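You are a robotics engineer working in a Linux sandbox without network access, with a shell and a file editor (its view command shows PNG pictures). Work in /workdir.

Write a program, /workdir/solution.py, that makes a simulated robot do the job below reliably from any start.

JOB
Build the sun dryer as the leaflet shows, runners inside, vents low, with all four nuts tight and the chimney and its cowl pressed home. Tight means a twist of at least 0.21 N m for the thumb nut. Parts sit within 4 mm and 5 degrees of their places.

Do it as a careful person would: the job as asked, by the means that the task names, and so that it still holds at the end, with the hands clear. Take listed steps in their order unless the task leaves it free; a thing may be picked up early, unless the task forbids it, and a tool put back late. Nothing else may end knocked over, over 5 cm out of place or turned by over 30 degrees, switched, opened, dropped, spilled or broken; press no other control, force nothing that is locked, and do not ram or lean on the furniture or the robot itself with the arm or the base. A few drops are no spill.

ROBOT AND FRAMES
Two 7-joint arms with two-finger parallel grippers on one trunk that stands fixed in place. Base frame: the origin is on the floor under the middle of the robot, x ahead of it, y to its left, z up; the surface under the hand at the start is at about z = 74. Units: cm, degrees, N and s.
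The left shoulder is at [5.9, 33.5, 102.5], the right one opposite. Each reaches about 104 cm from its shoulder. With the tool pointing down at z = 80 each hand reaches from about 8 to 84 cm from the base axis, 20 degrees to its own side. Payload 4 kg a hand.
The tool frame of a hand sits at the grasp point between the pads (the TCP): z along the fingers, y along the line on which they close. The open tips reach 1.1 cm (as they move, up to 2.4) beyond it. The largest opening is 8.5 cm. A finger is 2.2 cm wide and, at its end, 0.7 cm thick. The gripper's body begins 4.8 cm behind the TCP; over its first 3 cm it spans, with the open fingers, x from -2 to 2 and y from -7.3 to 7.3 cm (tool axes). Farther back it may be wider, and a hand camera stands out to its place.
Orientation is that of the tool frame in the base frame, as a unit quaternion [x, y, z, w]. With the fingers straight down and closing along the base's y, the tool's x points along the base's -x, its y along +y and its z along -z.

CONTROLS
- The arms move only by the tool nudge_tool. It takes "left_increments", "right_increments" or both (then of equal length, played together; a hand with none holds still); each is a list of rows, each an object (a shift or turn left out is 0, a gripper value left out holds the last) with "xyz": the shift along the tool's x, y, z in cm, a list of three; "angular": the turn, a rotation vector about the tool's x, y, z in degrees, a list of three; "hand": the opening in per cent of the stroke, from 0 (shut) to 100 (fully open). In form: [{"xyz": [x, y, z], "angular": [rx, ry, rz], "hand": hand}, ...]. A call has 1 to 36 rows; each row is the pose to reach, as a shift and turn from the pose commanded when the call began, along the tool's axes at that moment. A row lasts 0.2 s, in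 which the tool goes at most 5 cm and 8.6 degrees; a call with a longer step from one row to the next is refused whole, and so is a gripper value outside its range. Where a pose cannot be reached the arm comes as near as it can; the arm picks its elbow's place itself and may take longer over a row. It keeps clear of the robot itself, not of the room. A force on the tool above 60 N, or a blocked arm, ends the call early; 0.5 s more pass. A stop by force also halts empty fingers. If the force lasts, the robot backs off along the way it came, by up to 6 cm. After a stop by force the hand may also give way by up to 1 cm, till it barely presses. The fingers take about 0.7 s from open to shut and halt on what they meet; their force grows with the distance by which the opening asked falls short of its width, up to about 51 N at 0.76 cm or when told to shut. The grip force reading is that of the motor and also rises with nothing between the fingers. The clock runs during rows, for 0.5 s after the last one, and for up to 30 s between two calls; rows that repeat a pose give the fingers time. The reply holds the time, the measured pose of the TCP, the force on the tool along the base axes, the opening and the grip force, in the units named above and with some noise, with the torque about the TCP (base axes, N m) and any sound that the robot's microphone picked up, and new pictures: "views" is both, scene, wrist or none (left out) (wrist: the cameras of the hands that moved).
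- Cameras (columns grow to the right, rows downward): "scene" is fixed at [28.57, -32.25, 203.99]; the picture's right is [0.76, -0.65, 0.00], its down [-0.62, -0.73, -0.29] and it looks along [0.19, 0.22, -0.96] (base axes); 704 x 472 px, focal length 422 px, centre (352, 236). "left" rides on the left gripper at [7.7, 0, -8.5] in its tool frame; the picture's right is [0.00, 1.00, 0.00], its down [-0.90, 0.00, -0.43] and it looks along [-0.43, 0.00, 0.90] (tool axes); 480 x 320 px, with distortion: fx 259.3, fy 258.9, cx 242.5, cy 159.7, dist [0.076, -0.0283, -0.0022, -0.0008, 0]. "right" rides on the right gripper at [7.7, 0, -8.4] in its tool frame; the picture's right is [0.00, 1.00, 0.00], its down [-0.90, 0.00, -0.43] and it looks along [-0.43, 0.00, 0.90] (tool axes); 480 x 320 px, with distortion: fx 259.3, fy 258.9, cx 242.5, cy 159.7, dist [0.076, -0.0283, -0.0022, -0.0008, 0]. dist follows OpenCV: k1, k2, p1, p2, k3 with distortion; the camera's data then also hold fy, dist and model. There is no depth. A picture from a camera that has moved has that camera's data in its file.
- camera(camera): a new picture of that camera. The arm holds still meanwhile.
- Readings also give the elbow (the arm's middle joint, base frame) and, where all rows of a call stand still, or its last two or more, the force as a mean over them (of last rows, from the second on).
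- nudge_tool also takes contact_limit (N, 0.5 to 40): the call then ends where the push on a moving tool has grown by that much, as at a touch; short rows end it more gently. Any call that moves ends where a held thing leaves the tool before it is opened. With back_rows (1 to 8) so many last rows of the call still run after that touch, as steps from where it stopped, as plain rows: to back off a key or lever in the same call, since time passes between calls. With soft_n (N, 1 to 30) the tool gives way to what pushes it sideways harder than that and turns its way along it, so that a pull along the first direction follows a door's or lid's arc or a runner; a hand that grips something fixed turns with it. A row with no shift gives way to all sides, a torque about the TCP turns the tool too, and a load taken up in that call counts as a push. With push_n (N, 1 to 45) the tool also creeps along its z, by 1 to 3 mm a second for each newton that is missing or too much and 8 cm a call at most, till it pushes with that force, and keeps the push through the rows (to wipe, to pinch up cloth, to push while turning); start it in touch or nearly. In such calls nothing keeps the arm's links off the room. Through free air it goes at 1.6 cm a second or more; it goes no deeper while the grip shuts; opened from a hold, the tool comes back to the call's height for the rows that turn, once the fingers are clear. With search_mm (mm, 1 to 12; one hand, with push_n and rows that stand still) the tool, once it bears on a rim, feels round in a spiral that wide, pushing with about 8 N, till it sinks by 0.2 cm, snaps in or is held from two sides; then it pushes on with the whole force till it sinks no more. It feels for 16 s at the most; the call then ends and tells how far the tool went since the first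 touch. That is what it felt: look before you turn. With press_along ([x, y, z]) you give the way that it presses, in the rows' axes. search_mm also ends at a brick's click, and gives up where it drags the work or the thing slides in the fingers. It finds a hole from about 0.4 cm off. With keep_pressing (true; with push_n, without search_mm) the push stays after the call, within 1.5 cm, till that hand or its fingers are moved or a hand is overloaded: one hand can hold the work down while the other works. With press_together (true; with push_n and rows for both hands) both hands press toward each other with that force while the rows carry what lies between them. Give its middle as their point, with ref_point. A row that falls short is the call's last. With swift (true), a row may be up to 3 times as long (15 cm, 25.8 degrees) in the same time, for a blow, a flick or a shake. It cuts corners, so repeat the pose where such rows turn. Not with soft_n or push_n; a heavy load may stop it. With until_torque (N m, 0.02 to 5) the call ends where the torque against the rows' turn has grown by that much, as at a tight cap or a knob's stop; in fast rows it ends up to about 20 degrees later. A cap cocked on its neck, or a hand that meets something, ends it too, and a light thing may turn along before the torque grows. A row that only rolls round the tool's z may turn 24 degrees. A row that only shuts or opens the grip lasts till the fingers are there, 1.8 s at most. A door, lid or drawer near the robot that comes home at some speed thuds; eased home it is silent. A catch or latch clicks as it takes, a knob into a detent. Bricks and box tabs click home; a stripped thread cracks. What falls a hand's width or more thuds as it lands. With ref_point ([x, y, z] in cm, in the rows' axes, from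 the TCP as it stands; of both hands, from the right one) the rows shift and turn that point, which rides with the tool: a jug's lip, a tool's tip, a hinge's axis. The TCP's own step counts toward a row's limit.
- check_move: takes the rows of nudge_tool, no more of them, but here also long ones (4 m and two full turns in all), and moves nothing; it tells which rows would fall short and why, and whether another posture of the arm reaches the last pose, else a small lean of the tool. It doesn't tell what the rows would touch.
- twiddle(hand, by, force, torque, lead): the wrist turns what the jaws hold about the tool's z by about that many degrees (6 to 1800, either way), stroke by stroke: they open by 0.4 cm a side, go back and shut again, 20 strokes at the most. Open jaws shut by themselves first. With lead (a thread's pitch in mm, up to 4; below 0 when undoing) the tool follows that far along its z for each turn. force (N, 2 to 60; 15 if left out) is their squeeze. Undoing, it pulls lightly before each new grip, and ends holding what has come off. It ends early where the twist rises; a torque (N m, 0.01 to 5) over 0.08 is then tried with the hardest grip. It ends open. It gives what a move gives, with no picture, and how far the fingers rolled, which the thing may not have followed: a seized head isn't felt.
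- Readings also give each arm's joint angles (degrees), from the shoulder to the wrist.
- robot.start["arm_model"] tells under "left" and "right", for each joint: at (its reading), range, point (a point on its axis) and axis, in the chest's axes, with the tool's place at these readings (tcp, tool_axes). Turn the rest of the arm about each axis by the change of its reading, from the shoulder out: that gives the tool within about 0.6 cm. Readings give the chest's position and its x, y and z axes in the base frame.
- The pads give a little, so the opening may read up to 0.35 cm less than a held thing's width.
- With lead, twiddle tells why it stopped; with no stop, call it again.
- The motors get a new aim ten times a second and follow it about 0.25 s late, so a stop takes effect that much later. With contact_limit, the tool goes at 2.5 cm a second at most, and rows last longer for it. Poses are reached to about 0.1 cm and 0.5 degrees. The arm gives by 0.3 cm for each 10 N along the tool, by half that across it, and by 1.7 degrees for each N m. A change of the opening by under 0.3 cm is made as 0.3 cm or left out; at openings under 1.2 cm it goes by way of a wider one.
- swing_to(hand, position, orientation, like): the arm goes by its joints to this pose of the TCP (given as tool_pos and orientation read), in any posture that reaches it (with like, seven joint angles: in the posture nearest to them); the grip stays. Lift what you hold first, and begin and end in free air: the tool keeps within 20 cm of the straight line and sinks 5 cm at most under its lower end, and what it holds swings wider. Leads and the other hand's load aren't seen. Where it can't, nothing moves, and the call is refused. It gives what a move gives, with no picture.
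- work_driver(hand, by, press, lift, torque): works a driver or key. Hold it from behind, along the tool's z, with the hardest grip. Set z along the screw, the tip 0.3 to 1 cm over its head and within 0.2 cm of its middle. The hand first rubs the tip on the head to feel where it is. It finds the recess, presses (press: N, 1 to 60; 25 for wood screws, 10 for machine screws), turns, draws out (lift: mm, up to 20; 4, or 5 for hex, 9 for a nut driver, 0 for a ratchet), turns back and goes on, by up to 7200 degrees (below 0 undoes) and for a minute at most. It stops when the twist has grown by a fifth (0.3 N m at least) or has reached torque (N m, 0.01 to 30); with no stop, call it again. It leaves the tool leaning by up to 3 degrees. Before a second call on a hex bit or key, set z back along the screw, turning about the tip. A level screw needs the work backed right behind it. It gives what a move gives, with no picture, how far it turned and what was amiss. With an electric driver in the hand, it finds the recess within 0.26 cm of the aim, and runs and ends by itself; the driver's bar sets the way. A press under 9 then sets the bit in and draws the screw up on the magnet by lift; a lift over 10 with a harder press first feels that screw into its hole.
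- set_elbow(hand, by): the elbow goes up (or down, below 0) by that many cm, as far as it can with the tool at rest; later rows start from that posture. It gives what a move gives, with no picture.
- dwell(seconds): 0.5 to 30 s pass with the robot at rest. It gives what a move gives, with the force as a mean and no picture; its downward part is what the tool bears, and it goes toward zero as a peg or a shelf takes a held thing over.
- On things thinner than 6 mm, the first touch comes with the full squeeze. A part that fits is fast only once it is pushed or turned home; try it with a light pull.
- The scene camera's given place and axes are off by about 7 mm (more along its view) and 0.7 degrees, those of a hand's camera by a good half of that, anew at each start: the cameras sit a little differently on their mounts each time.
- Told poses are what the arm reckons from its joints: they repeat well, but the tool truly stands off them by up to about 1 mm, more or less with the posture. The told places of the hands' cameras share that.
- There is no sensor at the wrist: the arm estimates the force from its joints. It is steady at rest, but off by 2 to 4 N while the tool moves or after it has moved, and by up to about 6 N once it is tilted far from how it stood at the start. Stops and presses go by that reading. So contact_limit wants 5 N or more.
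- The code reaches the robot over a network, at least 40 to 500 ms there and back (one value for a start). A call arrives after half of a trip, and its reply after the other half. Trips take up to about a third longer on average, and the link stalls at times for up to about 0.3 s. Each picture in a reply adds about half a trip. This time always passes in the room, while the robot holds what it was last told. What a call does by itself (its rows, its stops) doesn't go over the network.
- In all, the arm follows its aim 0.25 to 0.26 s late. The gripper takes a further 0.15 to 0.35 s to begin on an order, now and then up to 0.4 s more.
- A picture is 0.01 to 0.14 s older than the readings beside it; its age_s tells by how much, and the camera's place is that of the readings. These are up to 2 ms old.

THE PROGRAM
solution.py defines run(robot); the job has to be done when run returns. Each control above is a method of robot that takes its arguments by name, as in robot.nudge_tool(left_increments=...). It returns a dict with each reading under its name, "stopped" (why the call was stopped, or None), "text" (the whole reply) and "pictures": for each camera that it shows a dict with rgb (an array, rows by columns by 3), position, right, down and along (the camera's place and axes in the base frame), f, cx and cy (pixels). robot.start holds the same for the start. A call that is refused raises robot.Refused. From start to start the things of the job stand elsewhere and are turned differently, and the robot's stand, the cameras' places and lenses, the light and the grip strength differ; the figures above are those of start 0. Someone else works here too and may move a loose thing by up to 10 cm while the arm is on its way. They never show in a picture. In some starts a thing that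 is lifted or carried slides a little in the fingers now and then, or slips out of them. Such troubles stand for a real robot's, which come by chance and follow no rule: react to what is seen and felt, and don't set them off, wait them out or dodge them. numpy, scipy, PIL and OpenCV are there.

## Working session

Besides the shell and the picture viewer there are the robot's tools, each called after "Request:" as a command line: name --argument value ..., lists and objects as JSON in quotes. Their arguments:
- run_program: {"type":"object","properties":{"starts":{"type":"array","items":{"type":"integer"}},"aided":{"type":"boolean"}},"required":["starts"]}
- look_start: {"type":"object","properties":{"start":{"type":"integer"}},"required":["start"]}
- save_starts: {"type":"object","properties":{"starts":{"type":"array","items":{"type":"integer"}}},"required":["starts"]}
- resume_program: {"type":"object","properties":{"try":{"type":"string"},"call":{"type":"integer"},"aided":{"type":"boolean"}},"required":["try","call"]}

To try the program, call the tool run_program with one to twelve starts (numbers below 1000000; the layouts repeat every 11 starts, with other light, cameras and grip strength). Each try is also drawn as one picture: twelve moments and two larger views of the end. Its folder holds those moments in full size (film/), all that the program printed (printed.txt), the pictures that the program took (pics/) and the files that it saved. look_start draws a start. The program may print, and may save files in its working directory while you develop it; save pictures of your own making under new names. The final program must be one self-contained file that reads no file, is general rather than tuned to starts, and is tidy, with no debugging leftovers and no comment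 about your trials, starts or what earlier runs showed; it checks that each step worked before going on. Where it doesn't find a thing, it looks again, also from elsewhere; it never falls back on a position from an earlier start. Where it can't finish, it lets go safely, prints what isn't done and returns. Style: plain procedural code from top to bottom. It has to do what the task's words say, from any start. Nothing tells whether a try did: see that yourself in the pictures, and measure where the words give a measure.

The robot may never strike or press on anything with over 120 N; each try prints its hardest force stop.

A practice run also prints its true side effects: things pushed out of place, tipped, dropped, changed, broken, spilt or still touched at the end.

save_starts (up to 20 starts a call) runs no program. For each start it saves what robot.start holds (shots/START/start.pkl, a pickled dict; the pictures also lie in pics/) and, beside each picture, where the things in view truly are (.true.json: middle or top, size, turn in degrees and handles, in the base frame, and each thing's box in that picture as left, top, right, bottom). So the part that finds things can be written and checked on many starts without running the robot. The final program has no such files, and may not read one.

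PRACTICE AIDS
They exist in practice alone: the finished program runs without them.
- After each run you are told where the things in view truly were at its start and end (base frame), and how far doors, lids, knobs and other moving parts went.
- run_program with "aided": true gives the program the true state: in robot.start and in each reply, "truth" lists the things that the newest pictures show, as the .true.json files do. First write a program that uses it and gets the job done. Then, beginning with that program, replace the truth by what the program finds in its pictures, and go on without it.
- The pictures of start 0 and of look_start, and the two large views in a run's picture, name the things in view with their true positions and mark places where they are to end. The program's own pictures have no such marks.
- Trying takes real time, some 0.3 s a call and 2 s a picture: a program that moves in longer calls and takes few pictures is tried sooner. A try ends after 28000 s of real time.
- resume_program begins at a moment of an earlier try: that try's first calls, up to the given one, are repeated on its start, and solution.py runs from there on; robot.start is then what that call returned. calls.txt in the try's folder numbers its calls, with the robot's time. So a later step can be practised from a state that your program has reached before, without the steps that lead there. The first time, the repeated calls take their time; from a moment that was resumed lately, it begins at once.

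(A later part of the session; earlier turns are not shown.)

```bash
cd /workdir && cat dev/src/45_search* dev/src/47_strays*
```

```text
# ---------------------------------------------------------------- searching in pictures

CELL = 0.4
WORK_AREA = (20, 100, -88, 60)


def colour_classes(shot):
    """Each pixel's colour, judged against the green of the table; -1 where a hand is in the way."""
    if "colours" not in shot:
        rgb = cv2.GaussianBlur(shot["rgb"], (0, 0), 0.7)[::2, ::2] + 1
        green = (rgb[..., 1] > 1.12 * rgb[..., 0]) & (rgb[..., 1] > 1.08 * rgb[..., 2])
        if green.mean() > 0.08:
            S["green"][shot["hand"]] = np.median(rgb[green], 0)
        tone = np.log(rgb / S["green"][shot["hand"]])
        warm, yellow, bright = tone[..., 0] - tone[..., 1], tone[..., 1] - tone[..., 2], tone.mean(2)
        grey = (warm > 0.15) & (warm < 0.36) & (yellow < -0.1)
        colours = np.select([(warm > 0.85) & (bright > -1.4), grey & (bright < -0.15), grey, warm < 0.36, yellow > 1.6 * (warm - 0.46)],
                            [RED, BLACK, WHITE, PLAIN, LIGHT], DARK)
        fx, fy, cx, cy, *distortion = shot["lens"]
        pixels = 2.0 * np.indices(colours.shape)[::-1].reshape(2, -1).T + 0.5
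        rays = cv2.undistortPoints(pixels[:, None], np.array([[fx, 0, cx], [0, fy, cy], [0, 0, 1]]), np.array(distortion))[:, 0]
        shot["far"] = apply(eye_pose(shot), 90 * np.c_[rays, np.ones(len(rays))]).reshape(rgb.shape)
        covered = hidden(shot, shot["far"][::2, ::2].reshape(-1, 3), []).reshape(colours[::2, ::2].shape)
        shot["colours"] = np.where(np.kron(ndimage.binary_dilation(covered), np.ones((2, 2))), -1, colours)
    return shot["colours"]


def unexplained(shot, colour, known):
    """Two layers: the pixels of this colour that no known thing accounts for, and the pixels that have a say."""
    colours = colour_classes(shot)
    left_over = colours == colour
    for thing in known:
        solids, back = thing["shape"]["solids"], inv(pose_in(shot, thing))
        solids = solids[np.isin(solids[:, 7], (colour, PLAIN))]
        if len(solids):
            left_over[left_over] = ~blocked(apply(back, shot["far"][left_over]), apply(back, eye_pose(shot)[:3, 3]), solids, 0.4)
    return np.stack([left_over, left_over | ((colours != colour) & (colours >= 0))], -1).astype(np.float32)


def evidence(shots, layers, grid, height):
    """For each cell of the grid, how well the shots agree that the colour is there at that height."""
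    points = np.concatenate([grid, np.full(grid.shape[:2] + (1,), height)], -1)
    total = np.zeros(grid.shape, np.float32)
    for shot, layer in zip(shots, layers):
        total += cv2.remap(layer, project(shot, points).astype(np.float32) / 2, None, cv2.INTER_LINEAR)
    return ((total[..., 0] + 0.05) / (total[..., 1] + 0.1)) ** 2


def cells(x0, x1, y0, y1):
    return np.stack(np.meshgrid(np.arange(x0, x1, CELL), np.arange(y0, y1, CELL)), -1)


def find_table(shots):
    """The outline of the green table top."""
    grid = cells(*WORK_AREA)
    green = evidence(shots, [unexplained(shot, PLAIN, []) for shot in shots], grid, S["table"]) > 0.8
    S["table top"] = cv2.convexHull(grid[ndimage.binary_opening(green, np.ones((7, 7)))].astype(np.float32))


def inside_table(point):
    return cv2.pointPolygonTest(S["table top"], (float(point[0]), float(point[1])), True)


def matches(shots, group, known, area, yaws, count):
    """The likeliest ways in which a rigid group may have been slid over the table, by its main colour, with scores."""
    coloured = np.array([row for thing in group for row in thing["shape"]["solids"] if row[7] != PLAIN])
    colour = np.bincount(coloured[:, 7].astype(int), coloured[:, 3:6].prod(1)).argmax()
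    bodies = [(thing["pose"], thing["shape"]["solids"][thing["shape"]["solids"][:, 7] == colour]) for thing in group]
    spots = np.vstack([apply(pose, corners(row)) for pose, solids in bodies for row in solids])
    middle = (spots.min(0) + spots.max(0))[:2] / 2
    half = int((np.linalg.norm(spots[:, :2] - middle, axis=1).max() + 2.5) / CELL)
    own = CELL * np.stack(np.meshgrid(*2 * [np.arange(-half, half + 1)]), -1) + middle
    heights = np.linspace(min(spots[:, 2].max(), S["table"] + 14) - 0.1, spots[:, 2].min() + 0.1, 2 + min(12, int(np.ptp(spots[:, 2]))))
    slices = [np.any([distances(apply(inv(pose), np.c_[own.reshape(-1, 2), np.full(own.size // 2, z)]), solids) < 0.1
                      for pose, solids in bodies], 0) for z in heights]
    wide = np.flatnonzero(np.sum(slices, 1) > 0.6 * np.sum(slices, 1).max())
    layers = [unexplained(shot, colour, known) for shot in shots]
    grid = cells(*(np.array(area) + half * CELL * np.array([-1, 1, -1, 1])))
    sections = []
    for i in wide[np.unique(np.linspace(0, 0.7 * len(wide), 3).astype(int))]:
        body = slices[i].reshape(own.shape[:2])
        filled = body | (ndimage.binary_closing(body, np.ones((9, 9))) & (body.sum() * CELL ** 2 > 30))
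        outside = ndimage.distance_transform_edt(~filled) * CELL
        band = (outside > 0.7) & (outside < 2)
        sections.append((evidence(shots, layers, grid, heights[i]), (body / body.sum() - band / band.sum()).astype(np.float32)))
    scores = [np.mean([cv2.filter2D(seen, -1, cv2.warpAffine(pattern, cv2.getRotationMatrix2D((half, half), -yaw, 1), pattern.shape))
                       for seen, pattern in sections], 0)[half:-half, half:-half] for yaw in yaws]
    best, best_yaw, grid = np.max(scores, 0), np.array(yaws)[np.argmax(scores, 0)], grid[half:-half, half:-half]
    found = []
    while len(found) < count and best.max() > max([0.15] + [0.6 * score for _, score in found]):
        cell = np.unravel_index(best.argmax(), best.shape)
        if inside_table(grid[cell]) > -0.5:
            found.append((shift(*grid[cell], 0) @ turn(Z, best_yaw[cell]) @ shift(*-middle, 0), float(best[cell])))
        best[np.linalg.norm(grid - grid[cell], axis=2) < 2.5] = -1
    return found


def lying(kind, tilt, floor=0.0):
    """The pose in which a thing of this kind touches the table, or a floor above it, tipped by so many degrees."""
    pose = turn(Y, tilt)
    return raised(pose, S["table"] + floor - apply(pose, SHAPES[kind]["points"])[:, 2].min())


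def tipped(thing):
    return angle(where(thing)[:3, 2], Z)


def on_its_side(thing):
    return 20 < tipped(thing) < 160


def variants(thing):
    """The poses of the thing that its colours do not tell from the one that it has."""
    if "rack" in thing and thing["kind"] != "post":
        return [thing["pose"] @ shift(0, y, 0) @ turn(X, lean) for y in (0, -0.5, 0.5) for lean in (0, -3.5, 3.5, -7, 7)]
    pivot = shift(apply(thing["pose"], thing["shape"]["bounds"][0, :3]))
    spins = range(0, 360, {"post": 90, "lid": 180, "leaflet": 180}.get(thing["kind"], 360))
    ends = (0, 180) if on_its_side(thing) else (0,)
    return [pivot @ turn(Z, yaw) @ inv(pivot) @ thing["pose"] @ turn(Z, spin) for yaw in ends for spin in spins]


def play_of(thing):
    """How far a thing that has been found may be from where it is taken to be."""
    if thing["kind"] in SMALL_PARTS:
        return 0.7, 0.7, 0.01, 0.3, 0.3, 20
    return (0.4, 0.4, 0.005, 1.5, 1.5, 3) if "rack" in thing else (1, 1, 0.005, 0.1, 0.1, 4)


def merit(thing):
    """How well a thing that has been fitted accounts for the edges in the pictures."""
    return thing["support"] + 40 * thing["seen"]


def measure(shots, thing, reaches=(7, 5, 3, 2, 1.5)):
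    """Fits a thing on the table to the shots, in each of its variants. Gives the share of its outline that was seen."""
    trials = [{**thing, "pose": pose} for pose in variants(thing)]
    for trial in trials:
        fit(shots, [([trial], play_of(thing))], without(S["things"], [thing]), reaches)
    thing.update(max(trials, key=lambda trial: merit(trial) + 3 * (trial is trials[0])))
    return thing["seen"]


def floors(area):
    """The heights above the table at which a thing may lie within the area."""
    heights = {0.0}
    for thing in S["things"]:
        pose, bounds = where(thing), thing["shape"]["bounds"][0]
        middle, half = apply(pose, bounds[:3])[:2], (np.abs(pose[:3, :3]) @ bounds[3:6])[:2]
        if thing["kind"] in TOPS and (middle + half > area[::2]).all() and (middle - half < area[1::2]).all():
            heights.add(round(pose[2, 3] + TOPS[thing["kind"]] - S["table"], 1))
    return sorted(heights)


def supported(thing):
    """Whether the table or a known thing lies right under the thing."""
    points = apply(thing["pose"], thing["shape"]["points"])
    under = np.r_[points.mean(0)[:2], points[:, 2].min() - 0.1][None]
    return under[0, 2] < S["table"] + 0.2 or any(distances(apply(inv(where(other)), under), other["shape"]["solids"])[0] < 0.4 for other in S["things"])


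def locate(shots, group, area=WORK_AREA, count=3):
    """Searches the area for a group of things and gives them the poses that fit best. Says whether they were found."""
    everything, known = S["things"], without(S["things"], group)
    S["things"] = known
    kind = group[0]["kind"]
    if len(group) > 1:
        rests = [[thing["pose"] for thing in group]]
    else:
        heights = floors(area) if area != WORK_AREA else [0, TOPS["nut stand"]][:1 + (kind == "nut")]
        rests = [[lying(kind, tilt, floor)] for floor in heights for tilt in REST_TILTS.get(kind, (0,))]
    best = (0, None)
    for poses in rests:
        start = [{**thing, "pose": pose} for thing, pose in zip(group, poses)]
        yaws = range(0, 360, 4) if kind not in SMALL_PARTS else range(0, 360, 12) if on_its_side(start[0]) else [0]
        for move, score in matches(shots, start, known, area, yaws, count):
            trial = [{**thing, "pose": move @ thing["pose"]} for thing in start]
            if len(trial) > 1:
                fit(shots, [(trial, (1, 1, 0.005, 0.1, 0.1, 4))], known, (9, 7, 5, 3, 2, 1.5))
                if not trial[0].get("placed"):
                    fit(shots, [([thing], (0.1, 0.1, 0.005, 2, 2, 0.5)) for thing in trial], known, (4, 3, 2, 1.5))
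            else:
                measure(shots, trial[0], (9, 7, 5, 3, 2, 1.5))
            overlap = min(gap_between(a["pose"], a["shape"], where(b), b["shape"]) for a in trial for b in known)
            merit = share_seen(trial) + 0.5 * score + min(overlap + 0.6, 0)
            if len(trial) > 1 or supported(trial[0]):
                best = max(best, (merit, trial), key=lambda choice: choice[0])
    S["things"] = everything
    if best[0] > 0.75:
        for thing, trial in zip(group, best[1]):
            thing.update(trial, merit=best[0])
    return best[0] > 0.75


# ---------------------------------------------------------------- things that have fallen or been moved

QUARTER_TURNS = [turn(way) for way in Rotation.create_group("O").as_rotvec(degrees=True)]
ADRIFT = (1, 1, 1, 8, 8, 8)


def telling_solids(kind):
    """The solids by which a thing is known in a picture, and their main colour."""
    solids = SHAPES[kind]["solids"]
    coloured = solids[solids[:, 7] != PLAIN]
    return solids if kind in SMALL_PARTS else coloured, np.bincount(coloured[:, 7].astype(int), coloured[:, 3:6].prod(1)).argmax()


@functools.cache
def surface(kind, count=200):
    """Points all over a thing, from its middle, and their normals scaled by the area that each stands for."""
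    solids, bounds = telling_solids(kind)[0], SHAPES[kind]["bounds"][0]
    cloud = bounds[:3] + (bounds[3:6] + 0.1) * (2 * qmc.Halton(3, scramble=False).random(30000) - 1)
    skin = np.abs(distances(cloud, solids) - 0.05) < 0.05
    points = cloud[skin][:count]
    normals = unit(np.stack([distances(points + 0.01 * axis, solids) - distances(points, solids) for axis in (X, Y, Z)], 1))
    return points - bounds[:3], normals * skin.mean() * (2 * bounds[3:6] + 0.2).prod() / 0.1 / len(points)


def foreground(shot, kind, known):
    """For each pixel how much it speaks for a thing of this kind, or below zero against it."""
    own, counts = np.moveaxis(unexplained(shot, telling_solids(kind)[1], known), 2, 0)
    eye, rim = eye_pose(shot)[:3, 3], S["table top"][:, 0]
    rays = shot["far"] - eye
    ground = eye + rays * (S["table"] - eye[2]) / np.minimum(rays[..., 2:], -1)
    inward = (np.roll(rim, -1, 0) - rim)[:, ::-1] * [-1, 1]
    on_table = (ground[..., :2] @ inward.T > (rim * inward).sum(1)).all(2)
    strange = on_table & (colour_classes(shot) > PLAIN)
    strange[strange] = ~hidden(shot, ground[strange], known, 0.6)
    return cv2.GaussianBlur((on_table * np.select([own > 0, strange], [1, 0.4], -0.5 * counts)).astype(np.float32), (0, 0), 1)


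def in_view(shots, layers, points):
    return [cv2.remap(layer, project(shot, points).astype(np.float32) / 2, None, cv2.INTER_LINEAR) for shot, layer in zip(shots, layers)]


def coverage(shots, layers, kind, middles, turns):
    """How much of the foreground, in square cm, a thing covers at each of these places and orientations."""
    points, normals = (part @ turns.as_matrix().transpose(0, 2, 1) for part in surface(kind))
    points += middles[:, None]
    total = -20 * np.maximum(S["table"] - 0.3 - points[..., 2].min(1), 0)
    for shot, values in zip(shots, in_view(shots, layers, points)):
        sights = eye_pose(shot)[:3, 3] - points
        facing = np.maximum(np.einsum("npi,npi->np", normals, sights), 0)
        total += (values * facing * 30 ** 2 / np.maximum(np.linalg.norm(sights, axis=2), 16) ** 3).sum(1) / len(shots)
    return total


def silhouette_search(shots, layers, kind, area):
    """Climbs from many guesses toward the poses that cover the foreground best. Gives a few middles and orientations."""
    dice = np.random.default_rng(0)
    spots = dice.uniform((*area[::2], S["table"]), (*area[1::2], S["table"] + 17), (400, 400, 3))
    agreement = np.sum(in_view(shots, layers, spots), 0).ravel() + dice.uniform(0, 0.5 * len(shots), 400 * 400)
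    middles, turns = spots.reshape(-1, 3)[np.argsort(-agreement)[:120]], Rotation.random(120, random_state=dice)
    size = np.linalg.norm(SHAPES[kind]["bounds"][0, 3:6])
    for scale, keep in zip(np.geomspace(1, 0.05, 30), np.geomspace(120, 4, 30).astype(int)):
        count, brood = len(middles), min(1500 // len(middles), 60)
        steps = dice.normal(size=(count, brood, 6)) * dice.uniform(size=(count, brood, 1)) * scale * (np.arange(brood) > 0)[:, None]
        middles = np.repeat(middles, brood, 0) + (0.5 + 0.3 * size) * steps.reshape(-1, 6)[:, :3]
        turns = Rotation.from_rotvec(0.8 * steps.reshape(-1, 6)[:, 3:]) * turns[np.repeat(np.arange(count), brood)]
        scores = coverage(shots, layers, kind, middles, turns)
        fittest = np.arange(count) * brood + scores.reshape(count, brood).argmax(1)
        fittest = fittest[np.argsort(-scores[fittest])[:keep]]
        middles, turns = middles[fittest], turns[fittest]
    return middles, turns


def locate_stray(shots, thing, area):
    """Searches the area for a thing that may lie in any way and on anything. Says whether it was found."""
    kind, known = thing["kind"], without(S["things"], [thing])
    layers = [foreground(shot, kind, known) for shot in shots]
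    middles, turns = silhouette_search(shots, layers, kind, area)
    if kind in SMALL_PARTS:
        lays = [turn(Z, yaw) @ turn(Y, tilt) for tilt in REST_TILTS[kind] for yaw in range(0, 360, 30 if tilt % 180 else 360)]
    else:
        lays = [turn(turns[0].as_rotvec(degrees=True)) @ quarter for quarter in QUARTER_TURNS]
    cover = coverage(shots, layers, kind, np.tile(middles[0], (len(lays), 1)), Rotation.from_matrix(np.array(lays)[:, :3, :3]))
    trials = [make_thing(kind, shift(middles[0]) @ lays[i] @ shift(-thing["shape"]["bounds"][0, :3]))
              for i in np.flatnonzero((cover > 0.7 * cover.max()) | (kind in SMALL_PARTS))]
    for trial in trials:
        fit(shots, [([trial], (1, 1, 1, 1, 1, 20) if kind in SMALL_PARTS else ADRIFT)], known, (13, 9, 7, 5, 3, 2, 1.5))
    best = max(trials, key=merit, default={"seen": 0})
    log('stray',kind,len(shots),cover.max().round(1),[('%.2f/%.0f/%.0f'%(t['seen'],t['support'],tipped(t))) for t in sorted(trials,key=merit)[::-1][:5]],best.get('pose',np.eye(4))[:3,3],len(trials))
    if best["seen"] > 0.5:
        thing.update(best, stray=True)
        thing.pop("rack", None)
    return best["seen"] > 0.5
```

```bash
cd /workdir && cat dev/src/60_survey* dev/src/65_grasps*
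```

```text
# ---------------------------------------------------------------- the survey

# Views for the left hand: the point looked at, distance, heading and dip. The right hand has them mirrored.
MIDLINE = -10
VIEWS = (((50, 2), 44, 0, 75), ((72, 16), 44, 0, 65), ((66, 44), 46, 35, 70), ((43, 44), 46, 45, 85), ((34, 14), 46, 30, 90))
BASE_VIEWS = ((34, 110, 88), (32, 190, 80))
STEADY = (0.05, 0.05, 0.05, 0.1, 0.1, 0.1)  # how far a camera may be from where its arm reckons


def virtual_shot(hand, pose):
    """A shot as the hand would take it from this pose, without the picture."""
    tools = {hand: pose, OTHER[hand]: tool_pose(OTHER[hand])}
    return {**S["last shot"][hand], "told": pose @ S["mount"][hand], "tools": tools, "wobble": np.eye(4),
            "widths": {hand: FULL_OPENING, OTHER[hand]: opening_of(OTHER[hand])}}


def insight(shot, thing):
    """A logarithmic measure of how well the shot pins the thing down."""
    points, tangents, _ = visible_edges(shot, thing, S["things"])
    sights = apply(inv(pose_in(shot, thing)), eye_pose(shot)[:3, 3]) - points
    normals = unit(np.cross(tangents, sights)) * 30 / np.linalg.norm(sights, axis=1, keepdims=True)
    return np.linalg.slogdet(normals.T @ normals + 0.3 * np.eye(3))[1] / 3


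def best_views(hand, subjects, target, distances, dips, taken=()):
    """Tool poses from which the hand sees much of the subjects, the best first; unlike the views already taken."""
    views = []
    for distance, dip, yaw in itertools.product(distances, dips, range(0, 360, 30)):
        pose = viewpoint(hand, target, distance, yaw, dip)
        joints, cost = best_posture(hand, pose)
        if joints is None or room_from_other_arm(hand, joints) < 5 or clearance(hand, pose, FULL_OPENING) < 2.5:
            continue
        shot = virtual_shot(hand, pose)
        sight = unit(target - eye_pose(shot)[:3, 3])
        novelty = min([40] + [angle(sight, target - eye_pose(other)[:3, 3]) for other in taken])
        trip = max(apart(pose, tool_pose(hand))[0] / 4, abs(joints[6] - reading(hand, "joint angles")[6]) / 8)
        views.append((np.mean([insight(shot, subject) for subject in subjects]) + novelty / 30 - 0.1 * cost - 0.012 * trip, pose))
    return sorted(views, key=lambda view: -view[0])


def look_at(subjects, target, hands=HANDS, distances=(28, 38), dips=(45, 65, 90), taken=()):
    """A shot of the subjects by a free hand; None if no hand gets a view."""
    views = [(merit, hand, pose) for hand in hands if not held(hand) for merit, pose in best_views(hand, subjects, target, distances, dips, taken)[:3]]
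    for _, hand, pose in sorted(views, key=lambda view: -view[0]):
        try:
            travel(hand, pose, FULL_OPENING, make_way=False)
            return photo(hand)
        except Trouble:
            pass
    return None


def middle_of(things):
    return np.mean([apply(where(thing), thing["shape"]["bounds"][0, :3]) for thing in things], 0)


def around(point, radius):
    return point[0] - radius, point[0] + radius, point[1] - radius, point[1] + radius


def sweep(hand, views):
    shots = []
    for point, distance, yaw, dip in views:
        try:
            travel(hand, viewpoint(hand, np.r_[point, S["table"]], distance, yaw * MIRROR[hand][1, 1], dip), FULL_OPENING)
            shots.append(photo(hand))
        except Trouble:
            pass
    return shots


def sweep_table(hand):
    return sweep(hand, [((x, MIDLINE + y * MIRROR[hand][1, 1]), *rest) for (x, y), *rest in VIEWS])


def find_base(shots):
    """Finds the base, with its x to the robot's right, and by it how the cameras truly sit on the hands."""
    base = make_thing("base", shift(0, 0, S["table"] + BASE_HEIGHT))
    for move, _ in matches(shots, [base], [], WORK_AREA, range(-180, 0, 4), 1):
        base["pose"] = move @ base["pose"]
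        fit(shots, [([base], (1, 1, 0.03, 0.1, 0.1, 3))], [], (12, 8, 5, 3, 2, 2), STEADY, (0.4, 0.4, 0.4, 1, 1, 1))
    if base.get("seen", 0) < 0.7:
        raise Trouble("the base is not to be seen")
    return base


def standing(kind, y=0.0, z=0.0, lean=0.0):
    return make_thing(kind, shift(0, y, S["table"] + z) @ turn(X, lean))


def kit():
    """The things to be found, as rigid groups, in the order in which they are best searched for."""
    posts = [standing("post", y, 2.6) for y in (-7.8, -2.6, 2.6, 7.8)]
    walls = [standing("end wall", y, 0.8, -3) for y in (5.1, 1.7)] + [standing("vented wall", y, 0.8) for y in (-1.7, -5.1)]
    return ([[standing(kind)] for kind in ("lid", "heat plate", "screen", "screen", "leaflet")] + [posts, walls]
            + [[standing(kind)] for kind in ("nut stand", "block", "nut", "nut", "nut", "nut", "chimney", "cowl", "thermometer")])


def add_rack(row):
    """Adds the rack in which a row of things stands, and measures each of them by itself."""
    along = (row[0]["pose"] - row[-1]["pose"])[:3, 3]
    feet = np.mean([thing["pose"][:3, 3] for thing in row], 0)
    rack = make_thing(row[0]["kind"].split()[-1] + " rack", frame(np.r_[feet[:2], S["table"]], Z, np.cross(along, Z)))
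    for thing in row:
        thing["rack"] = rack
    S["things"].append(rack)


def find(group, shots):
    """Finds a group of things in the shots, or failing that in closer ones, and adds it to what is known."""
    found = locate(shots, group)
    if len(group) > 1:
        for move, _ in matches(shots, group, S["things"], WORK_AREA, range(0, 360, 6), 1):
            guess = group if found else [{**thing, "pose": move @ thing["pose"]} for thing in group]
            S["things"] += guess
            for _ in range(0 if found and group[0]["merit"] > 0.9 else 2):
                shots += filter(None, [look_at(guess, middle_of(guess), dips=(55, 70), taken=shots[-1:])])
                found = False
            S["things"] = without(S["things"], guess)
            found = found or locate(shots, group, around(middle_of(guess), 8))
    if found:
        S["things"] += group
        if len(group) > 1:
            add_rack(group)
            for thing in group:
                measure(shots, thing)
    return found


def survey():
    """Looks the table over with both hands and notes what stands where."""
    S["things"] = [{"kind": "unknown", "shape": shape(box(*WORK_AREA, 0, 17)), "pose": shift(0, 0, S["table"])}]
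    shots = []
    for hand in HANDS:
        shots += sweep_table(hand)
        find_table(shots)
        centre = matches(shots, [make_thing("base", shift(0, 0, S["table"] + BASE_HEIGHT))], [], WORK_AREA, range(0, 180, 6), 1)
        shots += sweep(hand, [(move[:2, 3], *view) for move, _ in centre for view in BASE_VIEWS])
    S["things"] = [find_base(shots)]
    S["base"] = S["things"][0]
    S["base"]["placed"] = True
    for group in kit():
        find(group, shots)


def search_near(group, shots=()):
    """Looks for things that are not where they were taken to be, round about there. Says whether they were found."""
    shots, middle = list(shots), middle_of(group)
    racks = [(thing["rack"], inv(thing["pose"]) @ thing["rack"]["pose"]) for thing in group[:1] if "rack" in thing]
    for distances in ((26, 34), (34, 42), (44,)):
        shots += filter(None, [look_at(group, middle, distances=distances, dips=(50, 65, 85), taken=shots)])
        if len(shots) > 1 and locate(shots, group, around(middle, 14)):
            for rack, seat in racks:
                rack["pose"] = frame((group[0]["pose"] @ seat)[:3, 3] * [1, 1, 0] + S["table"] * Z, Z, (group[0]["pose"] @ seat)[:3, 0])
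            return True
    return False


def search_table(kind):
    """Looks all over the table for a part of this kind, with one hand after the other, then closely round the dryer."""
    shots, group = [], [standing(kind)]
    for hand in HANDS:
        if not held(hand):
            shots += sweep_table(hand)
            if shots and find(group, shots):
                return True
    group = [make_thing(kind, raised(S["base"]["pose"], WALL_HEIGHT))]
    if search_near(group, shots):
        S["things"] += group
    return among(group[0], S["things"])


# ---------------------------------------------------------------- choosing grasps

EIGHT_WAYS = [turn(Z, yaw)[:3, 0] for yaw in range(0, 360, 45)]
# For each part: the points to grip, the lines along which to close, its width there and how deep the tips may go.
GRIPS = {
    "post": ([(0, 0, 9.2)], [X, Y, -X, -Y], 2.4, (1.5, 0.9)),
    "end wall": ([(x, 0, 9.7) for x in (0, -3, 3)], [Y, -Y], 0.6, (1.6, 1.0, 0.2)),
    "vented wall": ([(x, 0, 9.7) for x in (0, -3, 3)], [Y, -Y], 0.6, (1.6, 1.0, 0.2)),
    "heat plate": ([(0, 0, 1.7)], [Y, -Y], 0.6, (1.15, 0.85, 0.55)),
    "screen": ([(0, y, 1.9) for y in (0, -2, 2)], [X, -X], 1.4, (1.3, 0.9)),
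    "lid": ([(0, 0, 2.7)], [Y, -Y], 1.55, (1.15, 0.85, 0.55)),
    "nut": ([(0, 0, 1.05)], EIGHT_WAYS, 2.7, (0.65, 0.4, 0.15)),
    "chimney": ([(0, 0, 4.0), (0, 0, 5.6)], EIGHT_WAYS, 3.2, (1.1, 0.7)),
    "cowl": ([(0, 0, 2.8)], EIGHT_WAYS, 4.8, (1.0, 0.7)),
    "thermometer": ([(0, 0, 2.7)], EIGHT_WAYS, 4.0, (0.5,)),
}
# More such grips, for a part that lies awkwardly or is handed over: further along it, at a wall's edges, runner or rail.
MAKESHIFTS = {
    "post": [([(0, 0, 5.5), (0, 0, 1.5)], [X, Y, -X, -Y], 2.4, (1.0, 0.5))],
    "chimney": [([(0, 0, 2.0)], EIGHT_WAYS, 3.2, (1.1, 0.7))],
    "end wall": [([(x, 0.7, RUNNER_TOP - 0.5) for x in (0, -4, 4)], [Z, -Z], 1.0, (0.15,))],
    "vented wall": [([(x, 0, 0.75) for x in (0, -4, 4)], [Z, -Z], 1.5, (0.15,))],
}
SPARE = 1.5  # how much wider than a part the fingers open
WALL_LEAN = 5  # walls have play in their rack; leaning them toward the robot brings them within reach
DETOUR = 30  # the cost of a grasp from which a part has to be handed on
STANDOFF = 14  # how far from a thing in the other hand a hand comes to a halt before it closes in

# The tool's pose in the part's frame as the fingers close and once it is lifted, the part's width between them,
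# their opening on the way in, the play that this leaves on either side, and a penalty.
Grasp = collections.namedtuple("Grasp", "pose settled width opening play penalty")


def grasps_at(points, lines, width, depths, tilts, penalty):
    for (i, point), line, tilt, (j, depth) in itertools.product(enumerate(points), lines, tilts, enumerate(depths)):
        ahead = Y if line[2] else -Z
        pose = shift(point) @ turn(line, tilt) @ frame(0 * Z, ahead, np.cross(line, ahead)) @ shift(0, 0, depth - finger_tip(width))
        yield Grasp(pose, pose, width, width + SPARE, SPARE / 2, penalty + 0.5 * (i > 0) + 0.4 * j)


def edge_grasps(kind):
    """Grasps all round a wall. Some are aslant, to get a finger under one that lies flat; it swings into line as it is lifted."""
    half = SHAPES[kind]["bounds"][0, 3]
    rim = [((x, 0, z), inward) for x in (0, 2 - half, half - 2) for z, inward in ((0, Z), (WALL_HEIGHT, -Z))]
    rim += [((x * half, 0, z), -x * X) for x in (-1, 1) for z in (1.7, 6.2, 9.3)]
    for (point, inward), line, (depth, penalty) in itertools.product(rim, (Y, -Y), ((2.2, 1), (1.4, 1.5), (0.8, 3))):
        for tilt, lean in ((0, 0), (-35, 0), (35, 0), (0, -20), (0, 20), (0, -40), (0, 40)):
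            axes, slope = turn(Y, tilt) @ frame(0 * Z, inward, np.cross(line, inward)), np.tan(np.radians(lean))
            section, play = 0.62 * np.hypot(1, slope) + depth * abs(slope), 0.35 if lean else SPARE / 2
            pose = shift(point) @ axes @ turn(X, lean) @ shift(0, depth * slope / 2, depth - finger_tip(section))
            settled = shift(point) @ axes @ shift(0, 0, depth - finger_tip(0.6))
            yield Grasp(pose, settled, 0.6, section + 2 * play, play, penalty + abs(lean) / 15)


@functools.cache
def grasps(kind, makeshift=False):
    """The grasps at which the open fingers do not touch the part: the usual ones, or all."""
    reach = 180 if kind == "nut" else 100 if kind in ("post", "chimney") else 50
    choices = list(grasps_at(*GRIPS[kind], range(-180, 180, 15) if kind == "nut" else range(-reach, reach + 1, 10), 0))
    if makeshift and kind not in FLAT_PARTS:
        choices += edge_grasps(kind) if "wall" in kind else grasps_at(*GRIPS[kind], range(reach + 10, 360 - reach, 20), 0.5)
        for grip_ in MAKESHIFTS.get(kind, ()):
            choices += grasps_at(*grip_, range(-180, 180, 20), 1)
    return [grasp for grasp in choices
            if gap_between(grasp.pose, hand_shape(grasp.opening - 2 * grasp.play + 0.7), np.eye(4), SHAPES[kind]) > 0.2]


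def slant(pose):
    return angle(pose[:3, 2], -Z)


def as_taken(thing):
    """The pose that the fingers aim for. In a rack that is the thing set straight, its top staying where it is."""
    pose, top = where(thing), shift(0, 0, WALL_HEIGHT)
    if "rack" not in thing:
        return pose
    lean = -np.sign(pose[0, 1]) * np.tan(np.radians(WALL_LEAN)) * (thing["kind"] != "post")
    return frame((pose @ top)[:3, 3], Z + lean * pose[:3, 1] * [1, 1, 0], pose[:3, 0]) @ inv(top)


def way_out(thing, pose):
    """The direction from which the tool comes to this pose at the thing."""
    if "rack" in thing:
        return as_taken(thing)[:3, 2]
    return -pose[:3, 2] if thing.get("hand") or abs(pose[2, 1]) > 0.15 or slant(pose) > 56 else Z


def pick_cost(hand, thing, grasp):
    pick = as_taken(thing) @ grasp.pose
    if slant(pick) > 85 or (not thing.get("stray") and (slant(pick) > 56 or abs(pick[2, 1]) > 0.15)):
        return np.inf
    if strain(hand, [shift(-1, 0, 3) @ pick]) == np.inf:
        return np.inf
    tried = sum(side == hand and apart(other.pose, grasp.pose)[1] < 25 for side, other in thing.get("failed", ()))
    return grasp.penalty + 2 * tried + (slant(pick) / 30) ** 2 + strain(hand, [pick, shift(-4, 0, 4) @ pick])


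def placings(hand, hold, task, slack=0):
    """The task's targets onto which the hand can lower a thing that it holds so, each as (cost, target, roll of the wrist)."""
    for target in task["targets"]:
        place = target @ hold
        if -place[2, 2] > np.cos(np.radians(task["steepest"] + slack)) and abs(place[2, 1]) < 0.15:
            cost = (slant(place) / (0.4 * max(task["steepest"], 50))) ** 2 + strain(hand, [place, raised(place, task["rise"])])
            if cost < np.inf:
                yield cost, target, best_posture(hand, place)[0][6]


def crosses(hand, pose):
    """Whether the arm would be in the way of the other one at this pose, even with that one parked."""
    joints, _ = best_posture(OTHER[hand], shift(parking_place(OTHER[hand])) @ DOWN)
    return room_from_other_arm(hand, best_posture(hand, pose)[0], joints) < 6


def room_beside(hand, thing, grasp):
    """The room that the open fingers have as they come round the thing, for a few sideways offsets."""
    pose = as_taken(thing) @ grasp.pose
    for offset in (0, 0.25, -0.25, 0.5, -0.5):
        room = min(clearance(hand, shift(back * way_out(thing, pose)) @ pose @ shift(0, offset, 0), grasp.opening, ignore=[thing])
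                   for back in (0, 2))
        yield min(room, grasp.play - abs(offset)), offset
        if room > grasp.play - abs(offset):
            break


def room_to_take(hand, thing, grasp):
    pose = as_taken(thing) @ grasp.pose
    room = 0 if crosses(hand, pose) else max(room_beside(hand, thing, grasp))[0]
    return min([room] + [clearance(hand, raised(pose, up), grasp.opening, ignore=[thing]) - 0.3 for up in (5, 8, 11, 14) if room > 0.12])


def room_to_place(hand, thing, pose, opening):
    return 0 if crosses(hand, pose) else clearance(hand, pose, opening, ignore=[thing])


def roomiest(options, room_for, least=0.12):
    """The best of the options, which begin with their cost, that has room; little room adds to the cost. None if there is none."""
    best = None
    for cost, *option in sorted(options, key=lambda option: option[0]):
        if cost >= (best[0] if best else np.inf):
            break
        room = room_for(*option)
        if room > least and (not best or cost + 4 * max(0, 0.6 - room) < best[0]):
            best = cost + 4 * max(0, 0.6 - room), *option
    return best


def transfer(thing, task):
    """The best way for one hand to take the thing and to place it, as (cost, hand, grasp, target)."""
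    options = []
    for hand, grasp in itertools.product(HANDS, grasps(thing["kind"], "stray" in thing)):
        if (cost := pick_cost(hand, thing, grasp)) < np.inf:
            roll = best_posture(hand, as_taken(thing) @ grasp.pose)[0][6]
            cost += abs(roll - reading(hand, "joint angles")[6]) / 300
            options += [(cost + more + abs(last - roll) / 300, hand, grasp, target) for more, target, last in placings(hand, grasp.settled, task)]

    def room(hand, grasp, target):
        gap = room_to_place(hand, thing, target @ grasp.settled, grasp.width + SPARE)
        return gap > 0.12 and min(gap, room_to_take(hand, thing, grasp))
    return roomiest(options, room)


def placing(hand, thing, hold, width, task, slack=0):
    """The best target for a thing that the hand holds so, as (cost, target)."""
    options = [(cost + abs(roll - reading(hand, "joint angles")[6]) / 300, target) for cost, target, roll in placings(hand, hold, task, slack)]
    return roomiest(options, lambda target: room_to_place(hand, thing, target @ hold, width + SPARE), 0.12 - slack / 100)


def meeting(thing, giver, hold, width, grasp):
    """The best pose in the air at which the other hand can take a thing that is held so, as (cost, pose)."""
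    across = frame((hold + grasp.pose)[:3, 3] / 2, (hold - grasp.pose)[:3, 2], hold[:3, 0] + 0.3 * hold[:3, 1])
    taker, options = OTHER[giver], []
    for y, height, yaw, spin_ in itertools.product((0, 12), (18, 24, 30, 36), (0, -25, 25), range(0, 360, 30)):
        pose = shift(42, y, S["table"] + height) @ turn(Z, yaw) @ turn(X, 90 * MIRROR[giver][1, 1]) @ turn(Z, spin_) @ inv(across)
        cost = strain(giver, [pose @ hold, pose @ hold @ shift(0, 0, -STANDOFF)])
        cost += cost < np.inf and strain(taker, [pose @ grasp.pose, pose @ grasp.pose @ shift(0, 0, -STANDOFF)])
        options.append((cost + height / 6 if cost < 4 else np.inf, pose))

    def room(pose):
        gaps = [room_from_other_arm(giver, best_posture(giver, pose @ hold)[0], best_posture(taker, pose @ grasp.pose @ shift(0, 0, -STANDOFF))[0])]
        gaps += [clearance(hand, pose @ end @ shift(0, 0, -back), FULL_OPENING, load, [thing]) - 2 for back in (0, STANDOFF) if gaps[0] > 0.5
                 for hand, end, load in ((giver, hold, (inv(hold), thing["shape"])), (taker, grasp.pose, None))]
        return min(gaps)
    return roomiest(options, room, 0.5)


def takeovers(thing, task):
    """The grasps with which a hand may take the thing over, as (cost, hand, grasp); dear if it cannot be placed with them."""
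    options = []
    for hand, grasp in itertools.product(HANDS, grasps(thing["kind"], True)):
        if grasp.play == SPARE / 2 and (grasp.width == GRIPS[thing["kind"]][2]):
            options.append((grasp.penalty + (placing(hand, thing, grasp.pose, grasp.width, task) or [DETOUR])[0], hand, grasp))
    return options


def exchange(thing, giver, hold, width, takes):
    """The best way to hand over a thing that is held so, as (cost, hand, grasp)."""
    def room(taker, grasp):
        gap = 99
        for given, taken in ((0, 0), (0, 2), (0, 5), (2, 0), (5, 0)):
            gap = min(gap, *(gap_between(hold @ shift(0, 0, -given), hand_shape(opening), grasp.pose @ shift(0, 0, -taken), hand_shape(grasp.opening))
                             for opening in (width, width + SPARE)))
            if gap < 0.2:
                return 0
        if any(grasp is other for cost, hand, other in takes if hand == taker and cost >= DETOUR):
            if not exchange(thing, taker, grasp.pose, grasp.width, [take for take in takes if take[0] < DETOUR]):
                return 0
        return gap / 2 * bool(meeting(thing, giver, hold, width, grasp))
    return roomiest([take for take in takes if take[1] != giver and angle(take[2].pose[:3, 2], hold[:3, 2]) > 65], room, 0.1)


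def pick_to_hand_over(thing, task):
    """The best way to take the thing so that the other hand can take it over, as (cost, hand, grasp)."""
    takes = takeovers(thing, task)
    picks = [(pick_cost(hand, thing, grasp), hand, grasp) for hand in HANDS for grasp in grasps(thing["kind"], True)]
    for choices in ([take for take in takes if take[0] < DETOUR], takes):
        def room(hand, grasp):
            gap = room_to_take(hand, thing, grasp)
            return gap > 0.12 and gap * bool(exchange(thing, hand, grasp.settled, grasp.width, choices))
        if best := roomiest(picks, room):
            return best
    return None
```

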